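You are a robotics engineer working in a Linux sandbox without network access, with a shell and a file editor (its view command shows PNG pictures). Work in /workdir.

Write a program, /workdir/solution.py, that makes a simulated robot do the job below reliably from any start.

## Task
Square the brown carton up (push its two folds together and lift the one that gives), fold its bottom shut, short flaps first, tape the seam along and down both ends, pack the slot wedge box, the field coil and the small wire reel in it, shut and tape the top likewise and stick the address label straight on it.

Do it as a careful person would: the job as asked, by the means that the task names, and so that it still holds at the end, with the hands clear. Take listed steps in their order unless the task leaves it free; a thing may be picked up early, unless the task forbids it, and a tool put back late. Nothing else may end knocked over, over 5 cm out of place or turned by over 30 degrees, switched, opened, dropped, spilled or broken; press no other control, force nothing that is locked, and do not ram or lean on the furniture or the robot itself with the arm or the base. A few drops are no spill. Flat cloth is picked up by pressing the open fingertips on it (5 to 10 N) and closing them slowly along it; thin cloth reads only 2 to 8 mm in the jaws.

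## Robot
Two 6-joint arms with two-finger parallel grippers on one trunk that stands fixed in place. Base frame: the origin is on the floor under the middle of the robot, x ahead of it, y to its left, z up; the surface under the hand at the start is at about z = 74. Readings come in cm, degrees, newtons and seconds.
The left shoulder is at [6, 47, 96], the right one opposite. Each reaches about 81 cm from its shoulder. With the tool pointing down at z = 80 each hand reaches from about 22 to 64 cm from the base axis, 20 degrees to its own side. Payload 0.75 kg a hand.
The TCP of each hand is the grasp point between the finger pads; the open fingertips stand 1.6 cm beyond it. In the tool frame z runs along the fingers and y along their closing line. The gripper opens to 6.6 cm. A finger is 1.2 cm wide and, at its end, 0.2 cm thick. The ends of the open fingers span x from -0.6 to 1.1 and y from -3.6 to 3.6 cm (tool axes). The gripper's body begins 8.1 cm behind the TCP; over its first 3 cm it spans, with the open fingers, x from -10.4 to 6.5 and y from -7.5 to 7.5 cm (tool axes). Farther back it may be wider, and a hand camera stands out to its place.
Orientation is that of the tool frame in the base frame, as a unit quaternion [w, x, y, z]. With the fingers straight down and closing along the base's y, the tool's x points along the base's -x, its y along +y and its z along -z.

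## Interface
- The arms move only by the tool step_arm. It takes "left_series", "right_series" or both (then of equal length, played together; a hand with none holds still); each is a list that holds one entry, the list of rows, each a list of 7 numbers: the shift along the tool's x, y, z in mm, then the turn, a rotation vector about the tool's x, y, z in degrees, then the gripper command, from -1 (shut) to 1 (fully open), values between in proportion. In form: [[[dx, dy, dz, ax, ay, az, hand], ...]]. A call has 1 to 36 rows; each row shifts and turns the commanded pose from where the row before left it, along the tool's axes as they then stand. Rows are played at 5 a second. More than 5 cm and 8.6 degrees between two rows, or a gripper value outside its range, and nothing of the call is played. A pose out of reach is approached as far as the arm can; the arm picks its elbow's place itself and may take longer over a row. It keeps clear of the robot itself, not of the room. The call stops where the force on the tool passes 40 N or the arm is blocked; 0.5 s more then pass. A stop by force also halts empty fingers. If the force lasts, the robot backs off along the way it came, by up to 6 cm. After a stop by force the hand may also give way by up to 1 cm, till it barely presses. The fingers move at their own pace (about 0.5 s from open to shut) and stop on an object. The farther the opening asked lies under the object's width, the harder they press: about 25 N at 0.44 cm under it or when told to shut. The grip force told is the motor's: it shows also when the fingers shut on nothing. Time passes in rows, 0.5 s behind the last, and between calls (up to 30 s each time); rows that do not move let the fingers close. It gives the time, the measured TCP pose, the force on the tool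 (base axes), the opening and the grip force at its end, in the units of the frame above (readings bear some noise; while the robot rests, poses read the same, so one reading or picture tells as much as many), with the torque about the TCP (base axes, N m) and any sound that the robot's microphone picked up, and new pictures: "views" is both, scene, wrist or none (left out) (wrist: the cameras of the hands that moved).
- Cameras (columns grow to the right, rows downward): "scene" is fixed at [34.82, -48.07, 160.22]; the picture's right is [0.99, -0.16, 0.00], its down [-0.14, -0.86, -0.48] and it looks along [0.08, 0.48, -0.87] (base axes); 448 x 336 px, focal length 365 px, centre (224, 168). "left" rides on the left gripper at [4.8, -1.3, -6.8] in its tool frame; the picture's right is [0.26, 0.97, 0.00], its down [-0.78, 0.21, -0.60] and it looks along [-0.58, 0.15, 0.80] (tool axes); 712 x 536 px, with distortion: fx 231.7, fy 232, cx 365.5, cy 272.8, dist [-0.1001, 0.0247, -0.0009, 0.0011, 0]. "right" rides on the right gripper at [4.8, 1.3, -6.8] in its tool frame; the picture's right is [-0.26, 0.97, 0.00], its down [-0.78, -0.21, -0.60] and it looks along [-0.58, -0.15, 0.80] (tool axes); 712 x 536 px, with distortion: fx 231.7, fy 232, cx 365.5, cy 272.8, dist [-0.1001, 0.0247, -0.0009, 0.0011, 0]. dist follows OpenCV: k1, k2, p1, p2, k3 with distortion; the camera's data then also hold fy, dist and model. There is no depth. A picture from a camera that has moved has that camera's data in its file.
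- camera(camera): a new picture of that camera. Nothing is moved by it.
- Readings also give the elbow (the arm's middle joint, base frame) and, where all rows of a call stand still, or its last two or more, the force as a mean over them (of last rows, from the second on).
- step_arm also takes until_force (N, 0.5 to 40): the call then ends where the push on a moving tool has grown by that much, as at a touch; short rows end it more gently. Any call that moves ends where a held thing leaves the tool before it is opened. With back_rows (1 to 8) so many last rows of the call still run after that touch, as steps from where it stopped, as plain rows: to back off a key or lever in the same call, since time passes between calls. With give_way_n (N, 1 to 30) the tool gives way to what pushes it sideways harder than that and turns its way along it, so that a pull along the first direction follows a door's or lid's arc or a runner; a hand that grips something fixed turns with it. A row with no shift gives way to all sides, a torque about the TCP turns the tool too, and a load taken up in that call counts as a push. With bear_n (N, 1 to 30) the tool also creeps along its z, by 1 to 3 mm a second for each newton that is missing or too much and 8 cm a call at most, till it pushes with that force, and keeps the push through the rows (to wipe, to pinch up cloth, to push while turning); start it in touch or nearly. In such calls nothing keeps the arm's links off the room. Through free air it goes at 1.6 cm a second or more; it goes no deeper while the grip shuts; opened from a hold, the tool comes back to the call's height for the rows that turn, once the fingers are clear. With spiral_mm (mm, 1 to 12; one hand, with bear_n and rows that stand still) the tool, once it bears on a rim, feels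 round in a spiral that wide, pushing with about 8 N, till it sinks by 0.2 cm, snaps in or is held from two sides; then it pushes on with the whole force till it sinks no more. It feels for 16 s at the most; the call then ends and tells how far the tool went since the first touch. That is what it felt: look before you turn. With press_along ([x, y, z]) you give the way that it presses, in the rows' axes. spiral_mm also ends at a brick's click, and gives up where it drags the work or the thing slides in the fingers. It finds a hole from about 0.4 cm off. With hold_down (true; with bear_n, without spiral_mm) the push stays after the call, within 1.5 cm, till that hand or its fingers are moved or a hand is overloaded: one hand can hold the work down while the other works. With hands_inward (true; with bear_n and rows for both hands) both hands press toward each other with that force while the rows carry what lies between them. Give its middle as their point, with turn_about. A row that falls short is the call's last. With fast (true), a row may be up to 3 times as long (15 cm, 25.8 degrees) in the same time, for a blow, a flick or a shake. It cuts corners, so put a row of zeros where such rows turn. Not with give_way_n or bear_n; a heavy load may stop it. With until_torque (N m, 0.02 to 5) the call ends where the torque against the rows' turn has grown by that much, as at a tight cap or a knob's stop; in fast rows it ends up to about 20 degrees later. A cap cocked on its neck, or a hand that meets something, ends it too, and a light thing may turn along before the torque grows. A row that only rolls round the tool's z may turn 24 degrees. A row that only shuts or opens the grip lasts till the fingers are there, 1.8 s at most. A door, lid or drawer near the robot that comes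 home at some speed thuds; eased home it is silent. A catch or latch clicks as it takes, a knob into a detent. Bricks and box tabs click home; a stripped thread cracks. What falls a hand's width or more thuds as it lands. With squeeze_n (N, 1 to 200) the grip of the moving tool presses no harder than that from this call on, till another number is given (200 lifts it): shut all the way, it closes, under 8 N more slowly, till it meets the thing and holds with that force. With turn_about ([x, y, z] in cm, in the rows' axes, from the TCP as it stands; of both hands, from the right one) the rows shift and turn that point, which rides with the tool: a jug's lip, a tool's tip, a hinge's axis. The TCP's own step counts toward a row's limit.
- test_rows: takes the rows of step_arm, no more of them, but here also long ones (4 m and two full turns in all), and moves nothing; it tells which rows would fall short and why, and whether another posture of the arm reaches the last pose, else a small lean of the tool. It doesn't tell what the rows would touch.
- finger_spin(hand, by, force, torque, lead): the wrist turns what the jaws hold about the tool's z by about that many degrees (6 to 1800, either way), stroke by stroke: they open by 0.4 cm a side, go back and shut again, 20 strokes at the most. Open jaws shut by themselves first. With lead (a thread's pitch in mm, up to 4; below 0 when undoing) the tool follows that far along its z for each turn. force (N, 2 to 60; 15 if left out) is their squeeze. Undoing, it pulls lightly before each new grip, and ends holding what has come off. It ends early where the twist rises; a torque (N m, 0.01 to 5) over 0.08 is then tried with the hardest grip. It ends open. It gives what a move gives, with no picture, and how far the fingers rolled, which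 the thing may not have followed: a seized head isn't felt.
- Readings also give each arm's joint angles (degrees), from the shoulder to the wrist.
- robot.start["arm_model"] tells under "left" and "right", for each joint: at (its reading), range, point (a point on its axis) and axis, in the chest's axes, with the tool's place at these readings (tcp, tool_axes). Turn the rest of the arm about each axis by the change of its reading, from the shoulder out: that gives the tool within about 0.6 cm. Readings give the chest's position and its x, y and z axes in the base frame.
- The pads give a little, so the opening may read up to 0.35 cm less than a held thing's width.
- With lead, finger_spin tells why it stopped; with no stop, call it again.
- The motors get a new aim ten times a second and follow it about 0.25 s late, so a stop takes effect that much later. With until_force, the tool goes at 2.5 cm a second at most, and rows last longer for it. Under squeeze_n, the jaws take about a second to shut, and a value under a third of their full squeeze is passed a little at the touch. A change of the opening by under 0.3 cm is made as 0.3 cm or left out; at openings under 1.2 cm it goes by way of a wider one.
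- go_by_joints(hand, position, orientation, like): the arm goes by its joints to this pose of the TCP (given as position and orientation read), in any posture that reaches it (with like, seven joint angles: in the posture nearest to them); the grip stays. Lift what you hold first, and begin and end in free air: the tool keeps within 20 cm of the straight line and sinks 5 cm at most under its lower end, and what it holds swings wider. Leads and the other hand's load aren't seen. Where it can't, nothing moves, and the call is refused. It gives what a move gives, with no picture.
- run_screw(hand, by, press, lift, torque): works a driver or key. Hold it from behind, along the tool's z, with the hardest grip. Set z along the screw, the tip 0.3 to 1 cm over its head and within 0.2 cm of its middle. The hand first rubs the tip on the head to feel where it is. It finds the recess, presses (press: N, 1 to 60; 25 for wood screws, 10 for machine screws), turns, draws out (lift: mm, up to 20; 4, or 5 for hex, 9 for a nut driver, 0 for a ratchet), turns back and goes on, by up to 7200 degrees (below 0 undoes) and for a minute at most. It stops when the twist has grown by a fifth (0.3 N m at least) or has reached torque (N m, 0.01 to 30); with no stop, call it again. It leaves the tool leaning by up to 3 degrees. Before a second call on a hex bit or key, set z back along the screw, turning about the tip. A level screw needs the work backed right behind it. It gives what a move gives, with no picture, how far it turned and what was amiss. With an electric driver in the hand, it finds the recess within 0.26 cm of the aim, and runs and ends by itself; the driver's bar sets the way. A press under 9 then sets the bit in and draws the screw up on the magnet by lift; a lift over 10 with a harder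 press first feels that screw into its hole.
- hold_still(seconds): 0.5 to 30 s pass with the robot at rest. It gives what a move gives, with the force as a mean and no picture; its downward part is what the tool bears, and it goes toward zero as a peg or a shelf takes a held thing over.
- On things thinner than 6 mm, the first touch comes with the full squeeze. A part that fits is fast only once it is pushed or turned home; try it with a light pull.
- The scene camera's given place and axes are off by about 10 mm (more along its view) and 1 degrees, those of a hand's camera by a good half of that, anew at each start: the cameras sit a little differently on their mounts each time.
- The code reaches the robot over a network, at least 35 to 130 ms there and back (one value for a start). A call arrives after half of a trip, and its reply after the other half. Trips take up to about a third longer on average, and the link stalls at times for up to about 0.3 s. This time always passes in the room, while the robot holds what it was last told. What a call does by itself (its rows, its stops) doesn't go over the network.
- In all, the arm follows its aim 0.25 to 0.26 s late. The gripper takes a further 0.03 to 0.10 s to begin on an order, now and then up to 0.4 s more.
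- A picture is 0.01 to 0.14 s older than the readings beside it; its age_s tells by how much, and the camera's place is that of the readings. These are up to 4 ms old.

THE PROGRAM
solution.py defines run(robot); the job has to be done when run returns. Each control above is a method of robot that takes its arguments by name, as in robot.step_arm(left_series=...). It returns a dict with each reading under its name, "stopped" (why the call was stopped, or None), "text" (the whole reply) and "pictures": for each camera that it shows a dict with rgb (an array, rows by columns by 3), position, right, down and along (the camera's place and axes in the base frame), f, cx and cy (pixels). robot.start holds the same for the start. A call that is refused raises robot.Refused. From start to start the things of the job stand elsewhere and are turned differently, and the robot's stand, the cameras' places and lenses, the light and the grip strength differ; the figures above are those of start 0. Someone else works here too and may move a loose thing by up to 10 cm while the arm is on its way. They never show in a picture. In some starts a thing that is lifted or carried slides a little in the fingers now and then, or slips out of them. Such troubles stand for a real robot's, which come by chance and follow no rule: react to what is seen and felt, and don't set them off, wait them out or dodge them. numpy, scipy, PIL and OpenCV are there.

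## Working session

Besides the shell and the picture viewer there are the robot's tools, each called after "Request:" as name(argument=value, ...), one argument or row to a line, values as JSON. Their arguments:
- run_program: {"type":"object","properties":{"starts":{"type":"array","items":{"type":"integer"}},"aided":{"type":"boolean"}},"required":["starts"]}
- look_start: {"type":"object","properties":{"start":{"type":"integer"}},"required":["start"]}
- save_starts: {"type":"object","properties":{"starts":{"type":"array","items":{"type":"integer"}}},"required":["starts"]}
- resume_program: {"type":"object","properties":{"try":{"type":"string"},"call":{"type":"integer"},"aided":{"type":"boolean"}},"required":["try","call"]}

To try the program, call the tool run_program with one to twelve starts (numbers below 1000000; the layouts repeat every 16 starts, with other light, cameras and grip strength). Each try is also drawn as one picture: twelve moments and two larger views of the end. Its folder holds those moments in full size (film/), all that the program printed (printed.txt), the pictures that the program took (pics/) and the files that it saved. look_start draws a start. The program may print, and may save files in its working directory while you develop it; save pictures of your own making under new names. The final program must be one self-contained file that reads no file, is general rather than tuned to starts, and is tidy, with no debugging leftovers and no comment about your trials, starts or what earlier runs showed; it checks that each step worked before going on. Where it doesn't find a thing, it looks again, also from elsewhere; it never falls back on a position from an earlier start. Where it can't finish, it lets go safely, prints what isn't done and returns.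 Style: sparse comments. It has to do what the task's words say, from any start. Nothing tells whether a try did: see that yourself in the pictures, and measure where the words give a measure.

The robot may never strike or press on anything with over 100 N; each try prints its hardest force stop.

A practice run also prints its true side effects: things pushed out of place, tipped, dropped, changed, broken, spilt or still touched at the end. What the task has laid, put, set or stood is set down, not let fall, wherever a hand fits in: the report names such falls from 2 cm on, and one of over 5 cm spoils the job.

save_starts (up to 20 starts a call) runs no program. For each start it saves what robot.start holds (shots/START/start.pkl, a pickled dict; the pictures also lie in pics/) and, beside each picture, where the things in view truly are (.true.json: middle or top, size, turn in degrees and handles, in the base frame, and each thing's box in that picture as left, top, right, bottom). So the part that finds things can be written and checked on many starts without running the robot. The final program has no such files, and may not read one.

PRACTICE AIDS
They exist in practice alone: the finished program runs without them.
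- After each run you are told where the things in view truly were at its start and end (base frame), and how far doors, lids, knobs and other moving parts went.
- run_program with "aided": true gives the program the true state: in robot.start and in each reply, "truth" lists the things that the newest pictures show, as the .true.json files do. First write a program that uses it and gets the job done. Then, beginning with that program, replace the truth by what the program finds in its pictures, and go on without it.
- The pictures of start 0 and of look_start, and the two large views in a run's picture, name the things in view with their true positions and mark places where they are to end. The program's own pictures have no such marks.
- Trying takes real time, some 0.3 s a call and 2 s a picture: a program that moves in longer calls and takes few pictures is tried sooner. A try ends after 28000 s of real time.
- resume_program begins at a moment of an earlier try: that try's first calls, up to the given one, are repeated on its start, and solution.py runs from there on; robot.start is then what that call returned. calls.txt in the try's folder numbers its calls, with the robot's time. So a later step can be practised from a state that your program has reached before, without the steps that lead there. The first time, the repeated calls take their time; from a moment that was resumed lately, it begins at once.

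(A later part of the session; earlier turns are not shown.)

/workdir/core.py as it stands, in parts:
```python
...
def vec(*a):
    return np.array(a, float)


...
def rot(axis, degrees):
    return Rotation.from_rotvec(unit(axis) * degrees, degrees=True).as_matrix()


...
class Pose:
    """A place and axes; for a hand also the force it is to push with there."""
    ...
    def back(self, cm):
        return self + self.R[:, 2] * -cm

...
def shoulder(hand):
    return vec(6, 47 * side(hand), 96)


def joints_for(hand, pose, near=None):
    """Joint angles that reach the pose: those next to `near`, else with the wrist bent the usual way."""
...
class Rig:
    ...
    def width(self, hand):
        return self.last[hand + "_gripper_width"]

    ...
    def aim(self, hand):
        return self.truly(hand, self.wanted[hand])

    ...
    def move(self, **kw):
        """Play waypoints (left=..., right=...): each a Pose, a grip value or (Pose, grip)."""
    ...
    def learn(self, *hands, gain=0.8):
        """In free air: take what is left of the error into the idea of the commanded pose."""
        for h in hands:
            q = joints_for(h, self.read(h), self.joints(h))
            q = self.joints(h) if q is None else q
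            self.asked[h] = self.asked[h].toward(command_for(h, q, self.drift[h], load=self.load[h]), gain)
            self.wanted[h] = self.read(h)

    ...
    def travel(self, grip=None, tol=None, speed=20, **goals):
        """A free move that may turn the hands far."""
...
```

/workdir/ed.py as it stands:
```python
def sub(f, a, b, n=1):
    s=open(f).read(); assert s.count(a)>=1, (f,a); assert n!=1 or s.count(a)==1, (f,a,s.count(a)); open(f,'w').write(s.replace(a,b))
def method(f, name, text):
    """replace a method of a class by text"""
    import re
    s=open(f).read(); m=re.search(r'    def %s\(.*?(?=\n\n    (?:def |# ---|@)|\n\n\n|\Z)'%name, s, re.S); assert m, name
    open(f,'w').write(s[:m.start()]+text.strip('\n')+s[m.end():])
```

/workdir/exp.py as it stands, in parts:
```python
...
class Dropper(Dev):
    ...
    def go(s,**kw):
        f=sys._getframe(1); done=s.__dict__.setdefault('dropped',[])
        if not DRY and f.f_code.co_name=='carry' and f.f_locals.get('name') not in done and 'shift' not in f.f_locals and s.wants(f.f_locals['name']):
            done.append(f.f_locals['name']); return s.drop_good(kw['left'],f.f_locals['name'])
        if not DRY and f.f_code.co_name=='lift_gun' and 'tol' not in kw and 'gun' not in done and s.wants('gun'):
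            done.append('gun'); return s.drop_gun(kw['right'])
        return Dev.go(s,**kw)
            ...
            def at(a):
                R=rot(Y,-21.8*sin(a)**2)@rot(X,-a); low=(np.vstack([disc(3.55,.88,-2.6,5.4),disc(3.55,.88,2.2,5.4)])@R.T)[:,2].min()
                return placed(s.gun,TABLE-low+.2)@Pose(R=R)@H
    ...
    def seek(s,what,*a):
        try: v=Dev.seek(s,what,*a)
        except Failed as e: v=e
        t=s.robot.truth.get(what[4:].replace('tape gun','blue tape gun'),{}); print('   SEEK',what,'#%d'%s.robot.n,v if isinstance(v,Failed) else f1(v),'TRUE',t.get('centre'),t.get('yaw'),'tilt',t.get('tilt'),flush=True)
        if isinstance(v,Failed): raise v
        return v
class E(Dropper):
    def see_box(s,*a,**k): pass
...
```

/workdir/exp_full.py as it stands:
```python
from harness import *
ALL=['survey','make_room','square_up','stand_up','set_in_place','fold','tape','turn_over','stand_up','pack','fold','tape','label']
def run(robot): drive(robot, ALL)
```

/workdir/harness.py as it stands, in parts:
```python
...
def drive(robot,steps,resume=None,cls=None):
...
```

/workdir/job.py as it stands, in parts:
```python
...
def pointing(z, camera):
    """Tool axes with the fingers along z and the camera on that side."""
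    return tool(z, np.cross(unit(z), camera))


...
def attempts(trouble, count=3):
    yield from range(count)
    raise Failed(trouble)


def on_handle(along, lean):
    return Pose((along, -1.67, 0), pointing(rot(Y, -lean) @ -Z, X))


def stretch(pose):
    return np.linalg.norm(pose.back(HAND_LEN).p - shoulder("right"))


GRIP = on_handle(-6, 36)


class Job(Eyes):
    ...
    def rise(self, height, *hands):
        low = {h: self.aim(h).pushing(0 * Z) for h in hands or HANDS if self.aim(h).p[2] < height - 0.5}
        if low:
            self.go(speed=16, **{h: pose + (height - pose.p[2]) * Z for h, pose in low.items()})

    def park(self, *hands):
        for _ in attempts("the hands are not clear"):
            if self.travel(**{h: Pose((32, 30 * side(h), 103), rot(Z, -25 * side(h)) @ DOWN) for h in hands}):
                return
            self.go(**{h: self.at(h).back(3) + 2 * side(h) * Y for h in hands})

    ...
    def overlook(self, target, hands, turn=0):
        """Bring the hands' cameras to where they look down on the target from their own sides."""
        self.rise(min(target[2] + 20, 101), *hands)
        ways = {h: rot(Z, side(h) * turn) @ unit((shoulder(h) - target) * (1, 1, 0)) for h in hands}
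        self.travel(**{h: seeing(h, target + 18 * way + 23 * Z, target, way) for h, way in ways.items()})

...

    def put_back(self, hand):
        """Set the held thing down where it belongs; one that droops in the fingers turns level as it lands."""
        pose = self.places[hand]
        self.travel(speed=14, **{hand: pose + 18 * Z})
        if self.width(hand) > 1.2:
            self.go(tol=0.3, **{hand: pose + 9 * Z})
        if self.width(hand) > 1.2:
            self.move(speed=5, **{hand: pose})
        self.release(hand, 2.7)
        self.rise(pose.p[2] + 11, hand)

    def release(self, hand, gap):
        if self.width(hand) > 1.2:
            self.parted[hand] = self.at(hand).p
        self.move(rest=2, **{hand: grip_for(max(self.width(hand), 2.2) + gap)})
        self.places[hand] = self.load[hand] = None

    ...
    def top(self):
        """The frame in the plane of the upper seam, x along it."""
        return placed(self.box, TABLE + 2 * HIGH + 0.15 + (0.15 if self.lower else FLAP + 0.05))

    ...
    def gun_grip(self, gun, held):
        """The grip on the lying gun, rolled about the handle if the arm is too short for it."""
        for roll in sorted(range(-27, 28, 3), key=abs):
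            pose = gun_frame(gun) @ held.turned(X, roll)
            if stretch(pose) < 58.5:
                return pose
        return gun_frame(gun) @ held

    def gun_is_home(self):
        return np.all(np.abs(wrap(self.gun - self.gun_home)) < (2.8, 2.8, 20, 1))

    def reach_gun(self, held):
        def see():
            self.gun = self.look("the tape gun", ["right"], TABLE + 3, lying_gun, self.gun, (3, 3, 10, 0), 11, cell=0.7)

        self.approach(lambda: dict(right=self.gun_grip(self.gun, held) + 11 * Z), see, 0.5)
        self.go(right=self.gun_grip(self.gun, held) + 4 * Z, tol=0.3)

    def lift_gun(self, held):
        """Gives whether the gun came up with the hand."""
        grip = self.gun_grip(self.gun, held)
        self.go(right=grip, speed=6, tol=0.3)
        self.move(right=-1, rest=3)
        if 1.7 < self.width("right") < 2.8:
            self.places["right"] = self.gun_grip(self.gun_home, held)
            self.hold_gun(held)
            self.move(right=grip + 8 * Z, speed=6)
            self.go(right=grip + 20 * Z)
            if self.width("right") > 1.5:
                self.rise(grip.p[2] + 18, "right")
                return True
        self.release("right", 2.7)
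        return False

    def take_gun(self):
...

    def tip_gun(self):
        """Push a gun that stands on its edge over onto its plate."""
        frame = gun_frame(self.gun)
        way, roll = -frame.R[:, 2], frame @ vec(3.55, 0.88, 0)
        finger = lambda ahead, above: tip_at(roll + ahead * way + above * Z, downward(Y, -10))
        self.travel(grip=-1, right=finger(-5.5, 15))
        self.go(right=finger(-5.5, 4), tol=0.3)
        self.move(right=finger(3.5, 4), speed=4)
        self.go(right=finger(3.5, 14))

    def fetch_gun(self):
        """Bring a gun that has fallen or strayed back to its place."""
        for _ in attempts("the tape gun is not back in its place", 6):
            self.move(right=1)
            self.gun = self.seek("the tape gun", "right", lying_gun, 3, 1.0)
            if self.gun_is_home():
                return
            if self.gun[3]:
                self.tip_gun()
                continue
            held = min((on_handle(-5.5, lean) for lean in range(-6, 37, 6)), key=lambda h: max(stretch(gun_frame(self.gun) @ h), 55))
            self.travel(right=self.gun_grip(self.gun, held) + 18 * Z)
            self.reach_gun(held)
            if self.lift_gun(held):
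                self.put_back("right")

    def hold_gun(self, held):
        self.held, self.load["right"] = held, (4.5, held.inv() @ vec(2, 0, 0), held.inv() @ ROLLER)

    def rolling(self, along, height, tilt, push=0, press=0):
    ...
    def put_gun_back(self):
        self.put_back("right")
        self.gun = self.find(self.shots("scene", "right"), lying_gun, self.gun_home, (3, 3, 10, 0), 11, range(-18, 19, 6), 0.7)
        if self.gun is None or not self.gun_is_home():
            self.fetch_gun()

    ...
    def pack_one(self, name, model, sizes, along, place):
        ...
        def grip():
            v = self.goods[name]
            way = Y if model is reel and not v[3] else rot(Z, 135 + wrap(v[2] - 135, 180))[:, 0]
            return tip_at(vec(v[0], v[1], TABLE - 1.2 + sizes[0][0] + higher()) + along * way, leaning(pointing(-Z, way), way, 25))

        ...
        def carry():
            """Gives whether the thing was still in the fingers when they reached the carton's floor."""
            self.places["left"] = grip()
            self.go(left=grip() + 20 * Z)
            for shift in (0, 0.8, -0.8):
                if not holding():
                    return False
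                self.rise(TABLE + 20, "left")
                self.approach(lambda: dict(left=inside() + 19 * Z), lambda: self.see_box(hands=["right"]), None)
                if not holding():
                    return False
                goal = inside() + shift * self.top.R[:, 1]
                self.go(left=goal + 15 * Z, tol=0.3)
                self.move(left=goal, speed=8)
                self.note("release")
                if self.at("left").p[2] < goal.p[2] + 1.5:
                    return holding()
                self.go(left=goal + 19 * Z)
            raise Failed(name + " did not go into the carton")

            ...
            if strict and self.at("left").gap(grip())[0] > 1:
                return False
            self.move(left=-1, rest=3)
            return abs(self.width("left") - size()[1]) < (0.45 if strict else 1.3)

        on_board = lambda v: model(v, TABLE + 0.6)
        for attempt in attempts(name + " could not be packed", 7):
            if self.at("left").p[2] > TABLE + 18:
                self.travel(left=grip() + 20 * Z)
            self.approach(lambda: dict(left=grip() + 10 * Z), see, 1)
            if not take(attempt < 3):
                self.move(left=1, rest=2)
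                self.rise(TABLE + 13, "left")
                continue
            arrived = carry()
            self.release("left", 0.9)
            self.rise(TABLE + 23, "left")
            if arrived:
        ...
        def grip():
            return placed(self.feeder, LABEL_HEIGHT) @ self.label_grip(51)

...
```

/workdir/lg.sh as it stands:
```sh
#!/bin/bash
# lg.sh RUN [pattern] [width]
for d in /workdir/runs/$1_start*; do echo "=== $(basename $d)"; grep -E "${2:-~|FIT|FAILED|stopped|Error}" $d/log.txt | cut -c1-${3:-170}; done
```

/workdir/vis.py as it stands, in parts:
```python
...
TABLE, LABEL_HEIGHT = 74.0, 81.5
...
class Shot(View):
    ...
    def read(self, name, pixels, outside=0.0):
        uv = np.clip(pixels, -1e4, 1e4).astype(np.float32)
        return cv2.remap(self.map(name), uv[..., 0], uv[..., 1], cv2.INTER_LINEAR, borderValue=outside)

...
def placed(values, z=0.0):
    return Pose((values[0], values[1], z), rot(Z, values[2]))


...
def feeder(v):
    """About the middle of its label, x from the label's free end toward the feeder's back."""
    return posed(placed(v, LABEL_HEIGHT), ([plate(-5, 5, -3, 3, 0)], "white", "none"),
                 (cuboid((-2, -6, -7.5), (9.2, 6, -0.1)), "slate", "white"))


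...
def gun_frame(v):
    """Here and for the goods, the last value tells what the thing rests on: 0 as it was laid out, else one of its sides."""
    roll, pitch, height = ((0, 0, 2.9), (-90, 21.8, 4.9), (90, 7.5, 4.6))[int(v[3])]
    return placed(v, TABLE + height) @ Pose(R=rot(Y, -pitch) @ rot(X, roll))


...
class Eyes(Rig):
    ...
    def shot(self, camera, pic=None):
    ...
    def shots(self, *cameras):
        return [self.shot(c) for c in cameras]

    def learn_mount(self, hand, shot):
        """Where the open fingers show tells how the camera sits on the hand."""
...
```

Request:
run_program(
  starts=[64,65,67,68,71],
  aided=true,
)

```text
start 64: the program ran to its end; ended at 243 s after 141 calls; force stops 2, the hardest at 40 N; side effects: none; picture: runs/099_start64/film.png
truly, at the start (base frame, cm): brown carton middle [41.8, 6.2, 74.2], turned -72.0 degrees; slot wedge box middle [42.2, 31.7, 76.1], turned -101.0 degrees; brown carton inside top [37.5, 4.9, 81.8], turned -72.0 degrees; field coil middle [51.9, 34.7, 76.2], turned -101.0 degrees; small wire reel middle [50.1, 25.1, 76.5], turned -101.0 degrees; address label middle [34.2, -33.2, 81.5], turned -80.0 degrees; brown carton back bottom flap middle [38.0, -10.8, 75.1], turned to 0.0 degrees (shut 90.0, open 0.0); brown carton back wall middle [46.4, -8.0, 75.1], turned to 178.0 degrees (shut 90.0, open 0.0); brown carton front bottom flap middle [33.3, 3.5, 74.2], turned to 0.0 degrees (shut 90.0, open 0.0); brown carton left bottom flap middle [32.8, 6.5, 74.8], turned to 0.0 degrees (shut 90.0, open 0.0); brown carton left wall middle [40.8, 9.1, 74.8], turned to 2.0 degrees (shut 90.0, open 0.0); brown carton back top flap middle [54.9, -5.2, 75.1], turned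 to 0.0 degrees (shut 90.0, open 0.0); brown carton front top flap middle [50.2, 9.0, 74.2], turned to 0.0 degrees (shut 90.0, open 0.0); brown carton left top flap middle [48.9, 11.8, 74.8], turned to 0.0 degrees (shut 90.0, open 0.0); packing board middle [46.9, 30.8, 74.3], turned -101.0 degrees; label feeder middle [37.4, -32.7, 77.7], turned -80.0 degrees
truly, at the end (base frame, cm): slot wedge box middle [42.2, 31.7, 76.1], turned -101.0 degrees; brown carton inside top [37.5, 4.9, 81.8], turned -72.0 degrees; field coil middle [40.6, -5.5, 77.4], turned 63.0 degrees; small wire reel middle [50.1, 25.1, 76.5], turned -101.0 degrees; address label middle [34.2, -33.2, 81.5], turned -80.0 degrees; blue tape gun middle [54.7, -36.2, 76.9], turned 86.0 degrees; label feeder middle [37.4, -32.7, 77.7], turned -80.0 degrees; packing board middle [46.9, 30.8, 74.3], turned -101.0 degrees; brown carton right wall middle [47.4, -10.9, 74.4], turned to 2.0 degrees (shut 90.0, open 0.0); brown carton right bottom flap middle [39.3, -13.5, 74.4], turned to -0.0 degrees (shut 90.0, open 0.0); brown carton right top flap middle [55.5, -8.2, 74.4], turned to -0.0 degrees (shut 90.0, open 0.0); brown carton left wall middle [40.8, 9.1, 74.8], turned to 2.0 degrees (shut 90.0, open 0.0); blue work t-shirt middle [91.9, -39.1, 78.6], its own corners (two of the hem, then the upper outer ends) [[101.7, -43.4, 74.2], [98.5, -41.6, 74.1], [101.6, -35.1, 77.0], [101.5, -36.6, 74.4]], the middle of its top edge [86.0, -36.9, 81.8], 12% lying open; brown carton left bottom flap middle [32.8, 6.5, 74.8], turned to 0.0 degrees (shut 90.0, open 0.0); brown carton back wall middle [46.4, -8.0, 75.1], turned to 178.0 degrees (shut 90.0, open 0.0); brown carton left top flap middle [48.9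, 11.8, 74.8], turned to 0.0 degrees (shut 90.0, open 0.0)
truly, parts that move: brown carton back bottom flap turns from 90 (shut) to 0 (open) degrees: 0 at the start, 0 to 0.5 on the way, 0.4 at the end; brown carton back wall turns from 90 (shut) to 0 (open) degrees: 178 at the start, 178 to 178 on the way, 178 at the end; brown carton front bottom flap turns from 90 (shut) to 0 (open) degrees: 0 at the start, 0 to 0.1 on the way, 0.1 at the end; brown carton left bottom flap turns from 90 (shut) to 0 (open) degrees: 0 at the start, 0 to 0 on the way, 0 at the end; brown carton left wall turns from 90 (shut) to 0 (open) degrees: 2 at the start, 2 to 2 on the way, 2 at the end; brown carton back top flap turns from 90 (shut) to 0 (open) degrees: 0 at the start, 0 to 0 on the way, 0 at the end; brown carton front top flap turns from 90 (shut) to 0 (open) degrees: 0 at the start, 0 to 0 on the way, 0 at the end; brown carton left top flap turns from 90 (shut) to 0 (open) degrees: 0 at the start, 0 to 0 on the way, 0 at the end

start 65: the program ran to its end; ended at 204 s after 134 calls; force stops 4, the hardest at 40 N; side effects: none; picture: runs/099_start65/film.png
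truly, at the start (base frame, cm): brown carton middle [42.4, 7.5, 74.2], turned -103.0 degrees; slot wedge box middle [43.6, 32.5, 76.1], turned -88.0 degrees; brown carton inside top [38.1, 8.5, 81.8], turned -103.0 degrees; field coil middle [52.4, 37.7, 76.2], turned -88.0 degrees; small wire reel middle [52.7, 27.9, 76.5], turned -88.0 degrees; address label middle [36.6, -31.2, 81.5], turned -101.0 degrees; brown carton back bottom flap middle [30.3, -5.0, 75.1], turned to 0.0 degrees (shut 90.0, open 0.0); brown carton back wall middle [38.9, -7.1, 75.1], turned to 178.0 degrees (shut 90.0, open 0.0); packing board middle [48.4, 32.7, 74.3], turned -88.0 degrees; brown carton front bottom flap middle [33.8, 9.5, 74.2], turned to 0.0 degrees (shut 90.0, open 0.0); brown carton back top flap middle [47.6, -9.2, 75.1], turned to 0.0 degrees (shut 90.0, open 0.0); brown carton left bottom flap middle [34.8, 12.4, 74.8], turned to 0.0 degrees (shut 90.0, open 0.0); brown carton left wall middle [43.1, 10.4, 74.8], turned to 2.0 degrees (shut 90.0, open 0.0); label feeder middle [39.9, -31.8, 77.7], turned -101.0 degrees; brown carton front top flap middle [51.0, 5.4, 74.2], turned to 0.0 degrees (shut 90.0, open 0.0); brown carton left top flap middle [51.4, 8.4, 74.8], turned to 0.0 degrees (shut 90.0, open 0.0)
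truly, at the end (base frame, cm): brown carton middle [42.4, 7.5, 74.5], turned -103.0 degrees; slot wedge box middle [43.6, 32.5, 76.1], turned -88.0 degrees; brown carton inside top [38.0, 8.2, 82.2], turned -103.0 degrees; field coil middle [39.8, -6.0, 76.8], turned -125.0 degrees; small wire reel middle [52.8, 27.6, 76.5], turned -90.0 degrees; address label middle [36.6, -31.2, 81.5], turned -101.0 degrees; blue tape gun middle [56.2, -38.3, 76.9], turned 88.0 degrees; label feeder middle [39.9, -31.8, 77.7], turned -101.0 degrees; brown carton left bottom flap middle [34.8, 12.3, 75.3], turned to 0.0 degrees (shut 90.0, open 0.0); packing board middle [48.4, 32.7, 74.3], turned -88.0 degrees; blue work t-shirt middle [91.9, -39.1, 78.6], its own corners (two of the hem, then the upper outer ends) [[101.7, -43.4, 74.2], [98.5, -41.6, 74.1], [101.6, -35.1, 77.0], [101.5, -36.6, 74.4]], the middle of its top edge [86.0, -36.9, 81.8], 12% lying open; brown carton front bottom flap middle [33.8, 9.5, 74.5], turned to 0.0 degrees (shut 90.0, open 0.0); brown carton right top flap middle [46.5, -12.0, 74.2], turned to 0.0 degrees (shut 90.0, open 0.0); brown carton left wall middle [43.1, 10.4, 75.3], turned to 2.0 degrees (shut 90.0, open 0.0); brown carton back top flap middle [47.5, -9.2, 74.9], turned to 0.0 degrees (shut 90.0, open 0.0); brown carton left top flap middle [51.3, 8.4, 75.3], turned to 0.0 degrees (shut 90.0, open 0.0)
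truly, parts that move: brown carton back bottom flap turns from 90 (shut) to 0 (open) degrees: 0 at the start, 0 to 0 on the way, 0 at the end; brown carton back wall turns from 90 (shut) to 0 (open) degrees: 178 at the start, 178 to 178 on the way, 178 at the end; brown carton front bottom flap turns from 90 (shut) to 0 (open) degrees: 0 at the start, 0 to 0 on the way, 0 at the end; brown carton back top flap turns from 90 (shut) to 0 (open) degrees: 0 at the start, 0 to 0 on the way, 0 at the end; brown carton left bottom flap turns from 90 (shut) to 0 (open) degrees: 0 at the start, 0 to 0 on the way, 0 at the end; brown carton left wall turns from 90 (shut) to 0 (open) degrees: 2 at the start, 2 to 2 on the way, 2 at the end; brown carton front top flap turns from 90 (shut) to 0 (open) degrees: 0 at the start, 0 to 0 on the way, 0 at the end; brown carton left top flap turns from 90 (shut) to 0 (open) degrees: 0 at the start, 0 to 0 on the way, 0 at the end

start 67: the program ran to its end; ended at 224 s after 137 calls; force stops 2, the hardest at 40 N; side effects: none; picture: runs/099_start67/film.png
truly, at the start (base frame, cm): brown carton middle [46.5, 6.7, 74.2], turned -94.0 degrees; slot wedge box middle [43.7, 32.4, 76.1], turned -95.0 degrees; brown carton inside top [42.0, 7.0, 81.8], turned -94.0 degrees; field coil middle [53.1, 36.3, 76.2], turned -95.0 degrees; small wire reel middle [52.2, 26.6, 76.5], turned -95.0 degrees; address label middle [33.7, -32.3, 81.5], turned -100.0 degrees; brown carton back bottom flap middle [36.6, -7.6, 75.1], turned to 0.0 degrees (shut 90.0, open 0.0); brown carton back wall middle [45.5, -8.2, 75.1], turned to 178.0 degrees (shut 90.0, open 0.0); brown carton front bottom flap middle [37.6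, 7.3, 74.2], turned to 0.0 degrees (shut 90.0, open 0.0); brown carton left bottom flap middle [38.2, 10.3, 74.8], turned to 0.0 degrees (shut 90.0, open 0.0); packing board middle [48.5, 31.9, 74.3], turned -95.0 degrees; brown carton left wall middle [46.7, 9.7, 74.8], turned to 2.0 degrees (shut 90.0, open 0.0); brown carton back top flap middle [54.3, -8.8, 75.1], turned to 0.0 degrees (shut 90.0, open 0.0); brown carton front top flap middle [55.4, 6.1, 74.2], turned to 0.0 degrees (shut 90.0, open 0.0); label feeder middle [37.0, -32.9, 77.7], turned -100.0 degrees; brown carton left top flap middle [55.2, 9.2, 74.8], turned to 0.0 degrees (shut 90.0, open 0.0)
truly, at the end (base frame, cm): slot wedge box middle [43.7, 32.4, 76.1], turned -95.0 degrees; brown carton inside top [42.0, 6.8, 82.2], turned -94.0 degrees; field coil middle [39.6, -5.5, 77.8], turned -106.0 degrees; small wire reel middle [52.2, 26.6, 76.5], turned -95.0 degrees; address label middle [33.7, -32.3, 81.5], turned -100.0 degrees; blue tape gun middle [56.2, -41.3, 76.9], turned 79.0 degrees; label feeder middle [37.0, -32.9, 77.7], turned -100.0 degrees; packing board middle [48.5, 31.9, 74.3], turned -95.0 degrees; brown carton left bottom flap middle [38.2, 10.3, 75.3], turned to 0.0 degrees (shut 90.0, open 0.0); blue work t-shirt middle [91.9, -39.1, 78.6], its own corners (two of the hem, then the upper outer ends) [[101.7, -43.4, 74.2], [98.5, -41.6, 74.1], [101.6, -35.1, 77.0], [101.5, -36.6, 74.4]], the middle of its top edge [86.0, -36.9, 81.8], 12% lying open; brown carton front bottom flap middle [37.6, 7.3, 74.5], turned to 0.1 degrees (shut 90.0, open 0.0); brown carton right top flap middle [53.7, -11.8, 74.2], turned to 0.0 degrees (shut 90.0, open 0.0); brown carton left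 wall middle [46.7, 9.7, 75.3], turned to 2.0 degrees (shut 90.0, open 0.0); brown carton right wall middle [45.2, -11.3, 74.2], turned to 2.0 degrees (shut 90.0, open 0.0); brown carton back top flap middle [54.3, -8.9, 74.9], turned to 0.0 degrees (shut 90.0, open 0.0); brown carton left top flap middle [55.2, 9.1, 75.3], turned to 0.0 degrees (shut 90.0, open 0.0)
truly, parts that move: brown carton back bottom flap turns from 90 (shut) to 0 (open) degrees: 0 at the start, 0 to 0.4 on the way, 0.4 at the end; brown carton back wall turns from 90 (shut) to 0 (open) degrees: 178 at the start, 178 to 178 on the way, 178 at the end; brown carton front bottom flap turns from 90 (shut) to 0 (open) degrees: 0 at the start, 0 to 0.1 on the way, 0.1 at the end; brown carton left bottom flap turns from 90 (shut) to 0 (open) degrees: 0 at the start, 0 to 0 on the way, 0 at the end; brown carton left wall turns from 90 (shut) to 0 (open) degrees: 2 at the start, 2 to 2 on the way, 2 at the end; brown carton back top flap turns from 90 (shut) to 0 (open) degrees: 0 at the start, 0 to 0 on the way, 0 at the end; brown carton front top flap turns from 90 (shut) to 0 (open) degrees: 0 at the start, 0 to 0 on the way, 0 at the end; brown carton left top flap turns from 90 (shut) to 0 (open) degrees: 0 at the start, 0 to 0 on the way, 0 at the end

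start 68: the program ran to its end; ended at 232 s after 142 calls; force stops 1, the hardest at 40 N; side effects: none; picture: runs/099_start68/film.png
truly, at the start (base frame, cm): brown carton middle [42.6, 7.3, 74.2], turned -97.0 degrees; slot wedge box middle [43.0, 30.0, 76.1], turned -88.0 degrees; brown carton inside top [38.2, 7.9, 81.8], turned -97.0 degrees; field coil middle [51.9, 35.1, 76.2], turned -88.0 degrees; small wire reel middle [52.1, 25.3, 76.5], turned -88.0 degrees; address label middle [33.4, -30.9, 81.5], turned -100.0 degrees; brown carton back bottom flap middle [32.0, -6.5, 75.1], turned to 0.0 degrees (shut 90.0, open 0.0); brown carton back wall middle [40.8, -7.6, 75.1], turned to 178.0 degrees (shut 90.0, open 0.0); brown carton back top flap middle [49.6, -8.6, 75.1], turned to 0.0 degrees (shut 90.0, open 0.0); brown carton front bottom flap middle [33.8, 8.4, 74.2], turned to 0.0 degrees (shut 90.0, open 0.0); brown carton left bottom flap middle [34.6, 11.3, 74.8], turned to 0.0 degrees (shut 90.0, open 0.0); brown carton left wall middle [43.0, 10.3, 74.8], turned to 2.0 degrees (shut 90.0, open 0.0); label feeder middle [36.6, -31.5, 77.7], turned -100.0 degrees; brown carton front top flap middle [51.4, 6.3, 74.2], turned to 0.0 degrees (shut 90.0, open 0.0); brown carton left top flap middle [51.4, 9.3, 74.8], turned to 0.0 degrees (shut 90.0, open 0.0); packing board middle [47.8, 30.2, 74.3], turned -88.0 degrees
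truly, at the end (base frame, cm): slot wedge box middle [43.0, 30.0, 76.1], turned -88.0 degrees; brown carton inside top [38.2, 7.6, 82.2], turned -97.0 degrees; field coil middle [39.8, -6.6, 77.8], turned -97.0 degrees; small wire reel middle [52.1, 25.3, 76.5], turned -88.0 degrees; address label middle [33.4, -30.9, 81.5], turned -100.0 degrees; blue tape gun middle [57.0, -40.9, 76.9], turned 108.0 degrees; label feeder middle [36.6, -31.5, 77.7], turned -100.0 degrees; packing board middle [47.8, 30.2, 74.3], turned -88.0 degrees; brown carton left bottom flap middle [34.6, 11.3, 75.3], turned to 0.0 degrees (shut 90.0, open 0.0); blue work t-shirt middle [91.8, -39.1, 78.6], its own corners (two of the hem, then the upper outer ends) [[101.7, -43.4, 74.2], [98.5, -41.6, 74.1], [101.5, -35.2, 77.0], [101.5, -36.6, 74.4]], the middle of its top edge [86.0, -36.9, 81.8], 12% lying open; brown carton left wall middle [43.0, 10.3, 75.3], turned to 2.0 degrees (shut 90.0, open 0.0); brown carton front bottom flap middle [33.8, 8.4, 74.5], turned to 0.0 degrees (shut 90.0, open 0.0); brown carton right top flap middle [48.9, -11.6, 74.2], turned to 0.0 degrees (shut 90.0, open 0.0); brown carton left top flap middle [51.4, 9.2, 75.3], turned to 0.0 degrees (shut 90.0, open 0.0); brown carton back top flap middle [49.6, -8.7, 74.9], turned to 0.0 degrees (shut 90.0, open 0.0); brown carton front top flap middle [51.5, 6.2, 74.5], turned to 0.0 degrees (shut 90.0, open 0.0)
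truly, parts that move: brown carton back bottom flap turns from 90 (shut) to 0 (open) degrees: 0 at the start, 0 to 0 on the way, 0 at the end; brown carton back wall turns from 90 (shut) to 0 (open) degrees: 178 at the start, 178 to 178 on the way, 178 at the end; brown carton back top flap turns from 90 (shut) to 0 (open) degrees: 0 at the start, 0 to 0 on the way, 0 at the end; brown carton front bottom flap turns from 90 (shut) to 0 (open) degrees: 0 at the start, 0 to 0 on the way, 0 at the end; brown carton left bottom flap turns from 90 (shut) to 0 (open) degrees: 0 at the start, 0 to 0 on the way, 0 at the end; brown carton left wall turns from 90 (shut) to 0 (open) degrees: 2 at the start, 2 to 2 on the way, 2 at the end; brown carton front top flap turns from 90 (shut) to 0 (open) degrees: 0 at the start, 0 to 0 on the way, 0 at the end; brown carton left top flap turns from 90 (shut) to 0 (open) degrees: 0 at the start, 0 to 0 on the way, 0 at the end

start 71: the program ran to its end; ended at 205 s after 132 calls; force stops 0; side effects: none; picture: runs/099_start71/film.png
truly, at the start (base frame, cm): brown carton middle [43.4, 7.6, 74.2], turned -73.0 degrees; slot wedge box middle [41.4, 30.9, 76.1], turned -90.0 degrees; brown carton inside top [39.1, 6.3, 81.8], turned -73.0 degrees; field coil middle [50.4, 35.8, 76.2], turned -90.0 degrees; small wire reel middle [50.4, 26.0, 76.5], turned -90.0 degrees; address label middle [36.4, -30.2, 81.5], turned -77.0 degrees; brown carton back bottom flap middle [39.3, -9.3, 75.1], turned to 0.0 degrees (shut 90.0, open 0.0); brown carton front bottom flap middle [34.9, 5.0, 74.2], turned to 0.0 degrees (shut 90.0, open 0.0); brown carton back wall middle [47.8, -6.7, 75.1], turned to 178.0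 degrees (shut 90.0, open 0.0); brown carton left bottom flap middle [34.3, 8.0, 74.8], turned to 0.0 degrees (shut 90.0, open 0.0); brown carton left wall middle [42.5, 10.5, 74.8], turned to 2.0 degrees (shut 90.0, open 0.0); packing board middle [46.2, 30.9, 74.3], turned -90.0 degrees; brown carton back top flap middle [56.3, -4.1, 75.1], turned to 0.0 degrees (shut 90.0, open 0.0); brown carton left top flap middle [50.6, 13.0, 74.8], turned to 0.0 degrees (shut 90.0, open 0.0); label feeder middle [39.6, -29.5, 77.7], turned -77.0 degrees; brown carton front top flap middle [51.8, 10.2, 74.2], turned to 0.0 degrees (shut 90.0, open 0.0)
truly, at the end (base frame, cm): brown carton middle [43.4, 7.6, 74.2], turned -73.0 degrees; slot wedge box middle [41.4, 30.9, 76.1], turned -90.0 degrees; brown carton inside top [39.1, 6.3, 81.8], turned -73.0 degrees; field coil middle [40.3, -5.6, 76.8], turned -118.0 degrees; small wire reel middle [50.4, 26.0, 76.5], turned -90.0 degrees; address label middle [36.4, -30.2, 81.5], turned -77.0 degrees; blue tape gun middle [56.3, -39.7, 76.9], turned 85.0 degrees; label feeder middle [39.6, -29.5, 77.7], turned -77.0 degrees; packing board middle [46.2, 30.9, 74.3], turned -90.0 degrees; blue work t-shirt middle [91.8, -39.1, 78.6], its own corners (two of the hem, then the upper outer ends) [[101.7, -43.4, 74.2], [98.5, -41.6, 74.1], [101.5, -35.2, 77.0], [101.5, -36.6, 74.4]], the middle of its top edge [86.0, -36.9, 81.8], 12% lying open; brown carton left bottom flap middle [34.3, 8.0, 74.8], turned to 0.0 degrees (shut 90.0, open 0.0); brown carton left wall middle [42.5, 10.5, 74.8], turned to 2.0 degrees (shut 90.0, open 0.0); brown carton left top flap middle [50.6, 13.0, 74.8], turned to 0.0 degrees (shut 90.0, open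 0.0); brown carton front bottom flap middle [34.9, 5.0, 74.2], turned to 0.0 degrees (shut 90.0, open 0.0); brown carton right wall middle [48.7, -9.6, 74.4], turned to 2.0 degrees (shut 90.0, open 0.0); brown carton right bottom flap middle [40.5, -12.1, 74.4], turned to -0.0 degrees (shut 90.0, open 0.0)
truly, parts that move: brown carton back bottom flap turns from 90 (shut) to 0 (open) degrees: 0 at the start, 0 to 0.5 on the way, 0.5 at the end; brown carton front bottom flap turns from 90 (shut) to 0 (open) degrees: 0 at the start, 0 to 0.1 on the way, 0 at the end; brown carton back wall turns from 90 (shut) to 0 (open) degrees: 178 at the start, 178 to 178 on the way, 178 at the end; brown carton left bottom flap turns from 90 (shut) to 0 (open) degrees: 0 at the start, 0 to 0 on the way, 0 at the end; brown carton left wall turns from 90 (shut) to 0 (open) degrees: 2 at the start, 2 to 2 on the way, 2 at the end; brown carton back top flap turns from 90 (shut) to 0 (open) degrees: 0 at the start, 0 to 0 on the way, 0 at the end; brown carton left top flap turns from 90 (shut) to 0 (open) degrees: 0 at the start, 0 to 0 on the way, 0 at the end; brown carton front top flap turns from 90 (shut) to 0 (open) degrees: 0 at the start, 0 to 0 on the way, 0 at the end
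```

```bash
cd /workdir; ./lg.sh 099 "DROP|SEEK|FAILED|PACKED|GUN OK|stopped|Error|width was" 130 | grep -v "left the tool"
```

```text
=== 099_start64
   DROP the field coil roll
   SEEK the field coil #32 [58.2 31.8 204.0 2.0] TRUE [58.5, 32.2, 76.5] -156.0 tilt 94
   PACKED the field coil
   DROP gun edge
   width was 2.26
   SEEK the tape gun #98 [64.5 -48.3 97.0 0.0] TRUE [65.2, -48.3, 76.9] 97.0 tilt 0
#112 mv t=192.2 | R[66.9 -52.8 87.4] F[9 -2 4] w2.2 stopped in row 4 (right hand): the force on the tool passed its limit at 40 N 
#113 mv t=193.7 | R[65.6 -53.0 88.3] F[15 -1 3] w2.2 stopped in row 3 (right hand): the force on the tool passed its limit at 40 N
   SEEK the tape gun #124 [53.6 -35.4 86.0 0.0] TRUE [54.2, -35.4, 76.9] 87.0 tilt 0
   GUN OK [54.3 -36.1 85.5 0.0] [53.8 -35.6 86.6 0.0]
=== 099_start65
   DROP the field coil pitch
#22 mv t=29.1 | L[51.3 36.2 90.1] F[12 -1 -14] w6.6 the left upper arm leant on something, up to 46 N hardest press of base, trunk
   SEEK the field coil #30 [52.6 32.7 119.6 0.0] TRUE [52.3, 32.9, 77.3] -83.0 tilt 30
   PACKED the field coil
   DROP gun edge
   width was 2.29
   SEEK the tape gun #95 [63.6 -44.9 103.3 0.0] TRUE [64.0, -44.7, 76.9] 103.0 tilt 0
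#104 mv t=157.7 | R[66.4 -49.4 84.9] F[-7 1 -1] w2.2 hardest press of base, trunk or arm so far: 45 N stopped in row 3 (right hand
#105 mv t=159.0 | R[65.2 -49.4 85.9] F[6 0 -0] w2.2 hardest press of base, trunk or arm so far: 45 N stopped in row 4 (right hand)
#106 mv t=160.3 | R[63.0 -48.2 83.3] F[-20 -1 -4] w2.2 hardest press of base, trunk or arm so far: 45 N stopped in row 4 (right ha
#107 mv t=161.4 | R[60.5 -47.4 80.4] F[-15 -0 -3] w2.2 hardest press of base, trunk or arm so far: 45 N stopped in row 3 (right ha
   SEEK the tape gun #115 [55.6 -38.9 87.0 0.0] TRUE [56.0, -38.6, 76.9] 87.0 tilt 0
   GUN OK [56.0 -38.5 88.2 0.0] [55.5 -38.1 87.5 0.0]
=== 099_start67
   DROP the field coil roll
   SEEK the field coil #32 [63.6 36.0 200.9 2.0] TRUE [64.4, 36.7, 76.6] 108.0 tilt 90
   PACKED the field coil
   DROP gun edge
   width was 2.23
   SEEK the tape gun #97 [64.2 -49.5 92.4 0.0] TRUE [65.1, -49.2, 76.9] 93.0 tilt 0
#106 mv t=176.7 | R[65.6 -54.0 87.1] F[-13 2 -1] w2.2 stopped in row 4 (right hand): the force on the tool passed its limit at 40 
#108 mv t=178.7 | R[64.5 -53.9 91.0] F[-26 3 -5] w2.2 stopped in row 2 (right hand): the force on the tool passed its limit at 40 
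   SEEK the tape gun #119 [55.8 -41.7 79.8 0.0] TRUE [56.6, -41.3, 76.9] 81.0 tilt 0
   GUN OK [55.4 -41.7 78.5 0.0] [55.5 -41.5 79.8 0.0]
=== 099_start68
   DROP the field coil pitch
#22 mv t=31.2 | L[53.0 37.9 91.7] F[2 1 -1] w6.6 the left upper arm leant on something, up to 54 N hardest press of base, trunk or
   SEEK the field coil #30 [52.4 37.7 190.3 2.0] TRUE [52.8, 36.6, 77.2] 2.0 tilt 90
   PACKED the field coil
   DROP gun edge
   width was 2.23
   SEEK the tape gun #99 [62.3 -48.6 70.7 0.0] TRUE [62.2, -49.9, 76.9] 71.0 tilt 0
#113 mv t=182.6 | R[60.4 -54.2 76.8] F[5 -1 -2] w2.2 hardest press of base, trunk or arm so far: 53 N stopped in row 5 (right hand
   SEEK the tape gun #124 [56.9 -40.4 107.4 0.0] TRUE [56.7, -41.5, 76.9] 107.0 tilt 0
   GUN OK [57.0 -39.7 109.1 0.0] [56.8 -39.6 108.9 0.0]
=== 099_start71
   DROP the field coil pitch
   SEEK the field coil #30 [49.2 31.5 96.3 0.0] TRUE [49.2, 31.5, 76.2] -82.0 tilt 0
   PACKED the field coil
   DROP gun edge
   width was 2.26
   SEEK the tape gun #92 [60.0 -48.8 92.5 0.0] TRUE [60.7, -48.6, 76.9] 94.0 tilt 0
   SEEK the tape gun #114 [55.0 -39.8 85.1 0.0] TRUE [55.5, -39.3, 76.9] 86.0 tilt 0
   GUN OK [55.9 -40.0 85.4 0.0] [55.4 -39.7 85.0 0.0]
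```

```bash
cd /workdir; python3 - <<'EOF'
from ed import *
sub('job.py','''def stretch(pose):
    return np.linalg.norm(pose.back(HAND_LEN).p - shoulder("right"))
''','''def stretch(hand, pose):
    return np.linalg.norm(pose.back(HAND_LEN).p - shoulder(hand))


def lifted(hand, pose, cm):
    """The pose raised, and drawn in where the arm would else be stretched straight."""
    return pose + cm * Z - max(stretch(hand, pose + cm * Z) - 57, 0) * X
''')
sub('job.py','if stretch(pose) < 58.5','if stretch("right", pose) < 58.5')
sub('job.py','''            held = min((on_handle(-5.5, lean) for lean in range(-6, 37, 6)), key=lambda h: max(stretch(gun_frame(self.gun) @ h), 55))
            self.travel(right=self.gun_grip(self.gun, held) + 18 * Z)
''','''            held = min((on_handle(-5.5, lean) for lean in range(-6, 37, 6)),
                       key=lambda grip: max(stretch("right", gun_frame(self.gun) @ grip), 55))
            self.travel(right=lifted("right", self.gun_grip(self.gun, held), 18))
''')
sub('job.py','''            self.move(right=grip + 8 * Z, speed=6)
            self.go(right=grip + 20 * Z)
''','''            self.move(right=lifted("right", grip, 8), speed=6)
            self.go(right=lifted("right", grip, 20))
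''')
sub('job.py','''            self.go(left=grip() + 20 * Z)
''','''            self.go(left=lifted("left", grip(), 20))
''')
sub('job.py','''                self.travel(left=grip() + 20 * Z)
''','''                self.travel(left=lifted("left", grip(), 20))
''')
EOF
cat > e100.py <<'EOF'
from e099 import *
class F(Dropper):
    def wants(s,name): return False
    def prep(s):
        s.lower=90; s.box=vec(35.5,-5.5,147,0,90,90,90,90); s.gun=s.gun_home=vec(56.7,-38.9,89.8,0); at=s.at('right').p
        s.move(left=1,right=1,rest=2); s.learn(*HANDS,gain=1); s.rise(103); s.shot('scene')
        for turn in (0,-35):
            s.overlook(s.top.p,HANDS,turn)
            for h in HANDS: s.learn_mount(h,s.shot(h))
            s.see_box()
        s.park('left'); s.parted['right']=at
        for turn in (0,30,-20): s.overlook(vec(*at[:2],TABLE+6),['right'],turn); s.shots('scene','right')
    def test(s): s.fetch_gun(); s.take_gun(); s.put_gun_back(); print('   GUN OK',f1(s.gun))
def run(robot): drive(robot,['prep','test'],cls=F)
EOF
cp e100.py exp.py; python3 -c "import exp"; cp exp_full.py /tmp/x.py
```

```text
(no output)
```

Request:
resume_program(
  try="096_start213",
  call=351,
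  aided=true,
)

```text
start 213: the program ran to its end; ended at 625 s after 57 calls; force stops 0; side effects: none; picture: runs/100_start213/film.png
truly, at the start (base frame, cm): brown carton middle [41.8, 6.2, 74.2], turned -79.0 degrees; slot wedge box middle [42.3, 30.9, 76.1], turned -99.0 degrees; brown carton inside top [37.5, 5.4, 81.8], turned -79.0 degrees; field coil middle [52.0, 34.2, 76.2], turned -99.0 degrees; small wire reel middle [50.4, 24.5, 76.5], turned -99.0 degrees; address label middle [36.5, -31.8, 81.5], turned -102.0 degrees; brown carton left wall middle [41.3, 9.2, 74.8], turned to 2.0 degrees (shut 90.0, open 0.0); brown carton left bottom flap middle [32.9, 7.5, 74.8], turned to 0.0 degrees (shut 90.0, open 0.0); packing board middle [47.0, 30.1, 74.3], turned -99.0 degrees; brown carton left top flap middle [49.6, 10.8, 74.8], turned to 0.0 degrees (shut 90.0, open 0.0); brown carton front bottom flap middle [33.1, 4.5, 74.2], turned to 0.0 degrees (shut 90.0, open 0.0); brown carton front top flap middle [50.6, 7.9, 74.2], turned to 0.0 degrees (shut 90.0, open 0.0); brown carton back bottom flap middle [36.0, -10.2, 75.1], turned to 0.0 degrees (shut 90.0, open 0.0); brown carton back wall middle [44.7, -8.5, 75.1], turned to 178.0 degrees (shut 90.0, open 0.0); brown carton back top flap middle [53.4, -6.8, 75.1], turned to 0.0 degrees (shut 90.0, open 0.0); label feeder middle [39.7, -32.5, 77.7], turned -102.0 degrees
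truly, at the end (base frame, cm): brown carton middle [39.3, 0.8, 79.2], turned -33.0 degrees; address label middle [36.5, -31.8, 81.5], turned -102.0 degrees; blue tape gun middle [77.5, -44.9, 77.4], turned 77.0 degrees; packing board middle [47.0, 30.1, 74.3], turned -99.0 degrees; label feeder middle [39.7, -32.5, 77.7], turned -102.0 degrees; blue work t-shirt middle [92.3, -39.0, 77.9], its own corners (two of the hem, then the upper outer ends) [[102.3, -43.8, 74.2], [98.9, -41.6, 74.1], [102.1, -34.9, 77.1], [102.2, -36.8, 74.4]], the middle of its top edge [86.9, -36.6, 78.6], 12% lying open; brown carton left top flap middle [29.6, -1.9, 83.9], turned to 90.5 degrees (shut 90.0, open 0.0); brown carton front top flap middle [37.2, -2.4, 84.3], turned to 90.3 degrees (shut 90.0, open 0.0); brown carton left wall middle [26.4, 0.1, 79.2], turned to 87.8 degrees (shut 90.0, open 0.0); brown carton back top flap middle [33.4, -9.2, 84.3], turned to 90.2 degrees (shut 90.0, open 0.0); brown carton right top flap middle [41.0, -9.7, 83.9], turned to 90.3 degrees (shut 90.0, open 0.0)
truly, parts that move: brown carton left wall turns from 90 (shut) to 0 (open) degrees: 2 at the start, 2 to 135 on the way, 87.8 at the end; brown carton left bottom flap turns from 90 (shut) to 0 (open) degrees: 0 at the start, -0.5 to 172 on the way, 89.7 at the end; brown carton left top flap turns from 90 (shut) to 0 (open) degrees: 0 at the start, 0 to 165.9 on the way, 90.5 at the end; brown carton front bottom flap turns from 90 (shut) to 0 (open) degrees: 0 at the start, -1.5 to 90.3 on the way, 90 at the end; brown carton front top flap turns from 90 (shut) to 0 (open) degrees: 0 at the start, -40.8 to 90.3 on the way, 90.3 at the end; brown carton back bottom flap turns from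 90 (shut) to 0 (open) degrees: 0 at the start, -1.6 to 90.3 on the way, 90 at the end; brown carton back wall turns from 90 (shut) to 0 (open) degrees: 178 at the start, 45 to 178 on the way, 92.2 at the end; brown carton back top flap turns from 90 (shut) to 0 (open) degrees: 0 at the start, -38.6 to 90.4 on the way, 90.2 at the end
```

```bash
cd /workdir; ./lg.sh 100 "FIT|SEEK|FAILED|GUN OK|stopped|Error|==|leant" 150
```

```text
=== 100_start213
   FIT box [7, 8, 9] [35.9 -5.6 146.4 -1.8 90.0 89.5 90.0 84.2] grade 0.96 [[164, 191], [275, 278], [295, 299]] surprise 8 TRUE [35.3 -5.8 146.5] batf
   FIT box [13, 14, 15] [35.7 -5.5 146.0 -3.0 90.0 88.0 90.0 83.3] grade 0.92 [[265, 284], [208, 239], [266, 277]] surprise 3 TRUE [35.3 -5.8 146.5] b
   cpu 0.9 == checkpoint prep call 25
   FIT lying_gun [28, 29] [61.3 -51.9 114.7 0.0] grade 0.33 [[114, 378], [142, 396]] surprise 14 TRUE blue tape [59.4 -51.5] 135
   FIT lying_gun [28, 29] [59.4 -51.6 136.2 1.0] grade 0.66 [[184, 332], [296, 391]] surprise 2 TRUE blue tape [59.4 -51.5] 135
   FIT lying_gun [28, 29] [59.3 -51.3 136.8 2.0] grade 0.53 [[172, 346], [222, 391]] surprise 5 TRUE mid [35.3 -5.8 79.2] 146 batf=90.2 frtf=90.3 letf
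   SEEK the tape gun #29 [59.4 -51.6 136.2 1.0] TRUE [59.4, -51.5, 78.9] 135.0 tilt 90
   FIT lying_gun [37, 38] [64.8 -47.0 94.2 0.0] grade 0.41 [[88, 298], [200, 396]] surprise 15 TRUE blue tape [63.6 -47.9] 119
   FIT lying_gun [37, 38] [63.4 -47.5 119.0 1.0] grade 0.86 [[226, 286], [358, 392]] surprise 4 TRUE blue tape [63.6 -47.9] 119
   FIT lying_gun [37, 38] [63.2 -47.2 119.2 2.0] grade 0.66 [[226, 327], [254, 396]] surprise 10 TRUE mid [35.3 -5.8 79.2] 146 batf=90.2 frtf=90.3 let
   SEEK the tape gun #38 [63.4 -47.5 119.0 1.0] TRUE [63.6, -47.9, 78.9] 119.0 tilt 90
   FIT lying_gun [46, 47] [69.8 -46.0 81.2 0.0] grade 0.47 [[99, 222], [210, 432]] surprise 19 TRUE blue tape [68.2 -45.8] 100
   FIT lying_gun [46, 47] [68.0 -45.5 100.8 1.0] grade 0.83 [[156, 200], [314, 366]] surprise 3 TRUE blue tape [68.2 -45.8] 100
   FIT lying_gun [46, 47] [66.7 -38.7 -79.4 2.0] grade 0.50 [[140, 325], [212, 382]] surprise 2 TRUE mid [35.3 -5.8 79.2] 146 batf=90.2 frtf=90.3 letf
   SEEK the tape gun #47 [68.0 -45.5 100.8 1.0] TRUE [68.2, -45.8, 78.9] 100.0 tilt 90
   FIT lying_gun [55, 56] [77.1 -44.4 76.6 0.0] grade 0.96 [[70, 70], [379, 398]] surprise 10 TRUE blue tape [77.5 -44.9] 77
   FIT lying_gun [55, 56] [76.9 -44.9 105.9 1.0] grade 0.74 [[102, 132], [293, 404]] surprise 16 TRUE blue tape [77.5 -44.9] 77
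   FIT lying_gun [55, 56] [77.0 -44.4 111.5 2.0] grade 0.73 [[84, 98], [276, 398]] surprise 22 TRUE mid [35.3 -5.8 79.2] 146 batf=90.2 frtf=90.3 letf=
   SEEK the tape gun #56 [77.1 -44.4 76.6 0.0] TRUE [77.5, -44.9, 77.4] 77.0 tilt 11
FAILED test the right hand cannot reach [ 77. -50.  88.] 
```

```bash
cd /workdir; python3 - <<'EOF'
from ed import *
sub('vis.py','''    """Here and for the goods, the last value tells what the thing rests on: 0 as it was laid out, else one of its sides."""
    roll, pitch, height = ((0, 0, 2.9), (-90, 21.8, 4.9), (90, 7.5, 4.6))[int(v[3])]
    return placed(v, TABLE + height) @ Pose(R=rot(Y, -pitch) @ rot(X, roll))
''','''    """Here and for the goods, the last value tells what the thing rests on: 0 as it was laid out, else one of its sides."""
    return placed(v, TABLE + 4.9) @ Pose(R=rot(Y, -21.8) @ rot(X, -90)) if v[3] else placed(v, TABLE + 2.9)
''')
sub('job.py','''GRIP = on_handle(-6, 36)
''','''GRIP = on_handle(-6, 36)
ON_ROLL = Pose((3.55, -2.6, -0.1), pointing(Y, X))
''')
sub('job.py','''    def put_back(self, hand):''','''    def put_back(self, hand, away=0):''')
sub('job.py','''        self.release(hand, 2.7)
        self.rise(pose.p[2] + 11, hand)
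''','''        self.release(hand, 2.7)
        if np.any(away):
            self.go(speed=5, **{hand: self.aim(hand) + away})
        self.rise(pose.p[2] + 11, hand)
''')
sub('job.py','''+ 11 * Z), see, 0.5)''','''+ 11 * Z), see, 1 if held is ON_ROLL else 0.5)''')
sub('job.py','''        if 1.7 < self.width("right") < 2.8:
''','''        if 1.7 < self.width("right") < (6 if held is ON_ROLL else 2.8):
''')
s=open('job.py').read(); a=s.index('    def tip_gun('); b=s.index('    def hold_gun(')
s=s[:a]+'''    def fetch_gun(self):
        """Bring back a gun that has fallen or strayed; one that stands on its edge is first laid flat beside the feeder."""
        for _ in attempts("the tape gun is not back in its place", 6):
            self.move(right=1)
            self.gun = self.seek("the tape gun", "right", lying_gun, 2, 1.0)
            if self.gun_is_home():
                return
            steepest = min((on_handle(-5.5, lean) for lean in range(-6, 37, 6)),
                           key=lambda grip: max(stretch("right", gun_frame(self.gun) @ grip), 55))
            held = ON_ROLL if self.gun[3] else steepest
            self.travel(right=lifted("right", self.gun_grip(self.gun, held), 18))
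            self.reach_gun(held)
            if not self.lift_gun(held):
                continue
            if held is ON_ROLL:
                self.places["right"] = placed((54, self.feeder[1] - 22, 175), TABLE + 5.5) @ Pose(R=rot(X, -35)) @ held
            self.put_back("right", 7 * Y * (held is ON_ROLL))

'''+s[b:]
open('job.py','w').write(s)
sub('e100.py',"s.lower=90;","s.lower=90; s.feeder=vec(36.5,-31.8,-12);")
sub('e100.py',"        for turn in (0,30,-20): s.overlook(vec(*at[:2],TABLE+6),['right'],turn); s.shots('scene','right')\n","")
EOF
cp e100.py exp.py; python3 - <<'EOF'
from job import *
for p in (placed((54,-53.8,175),TABLE+5.5)@Pose(R=rot(X,-35))@ON_ROLL, gun_frame(vec(59.4,-51.5,135,1))@ON_ROLL, gun_frame(vec(58,-48,80,1))@ON_ROLL):
    for z in (0,18): print(p.p.round(1),joints_for('right',p+z*Z).round(),round(stretch('right',p+z*Z),1))
EOF
```

```text
[ 50.7 -51.3  80.9] [ 15.  46.  87. -52.  79.  45.] 47.8
[ 50.7 -51.3  80.9] [ 15.  28.  81. -51.  95.  26.] 49.7
[ 57.8 -49.8  82.6] [-8. 57. 46. 13. 95. 36.] 57.9
Traceback (most recent call last):
  File "<stdin>", line 3, in <module>
AttributeError: 'NoneType' object has no attribute 'round'
```

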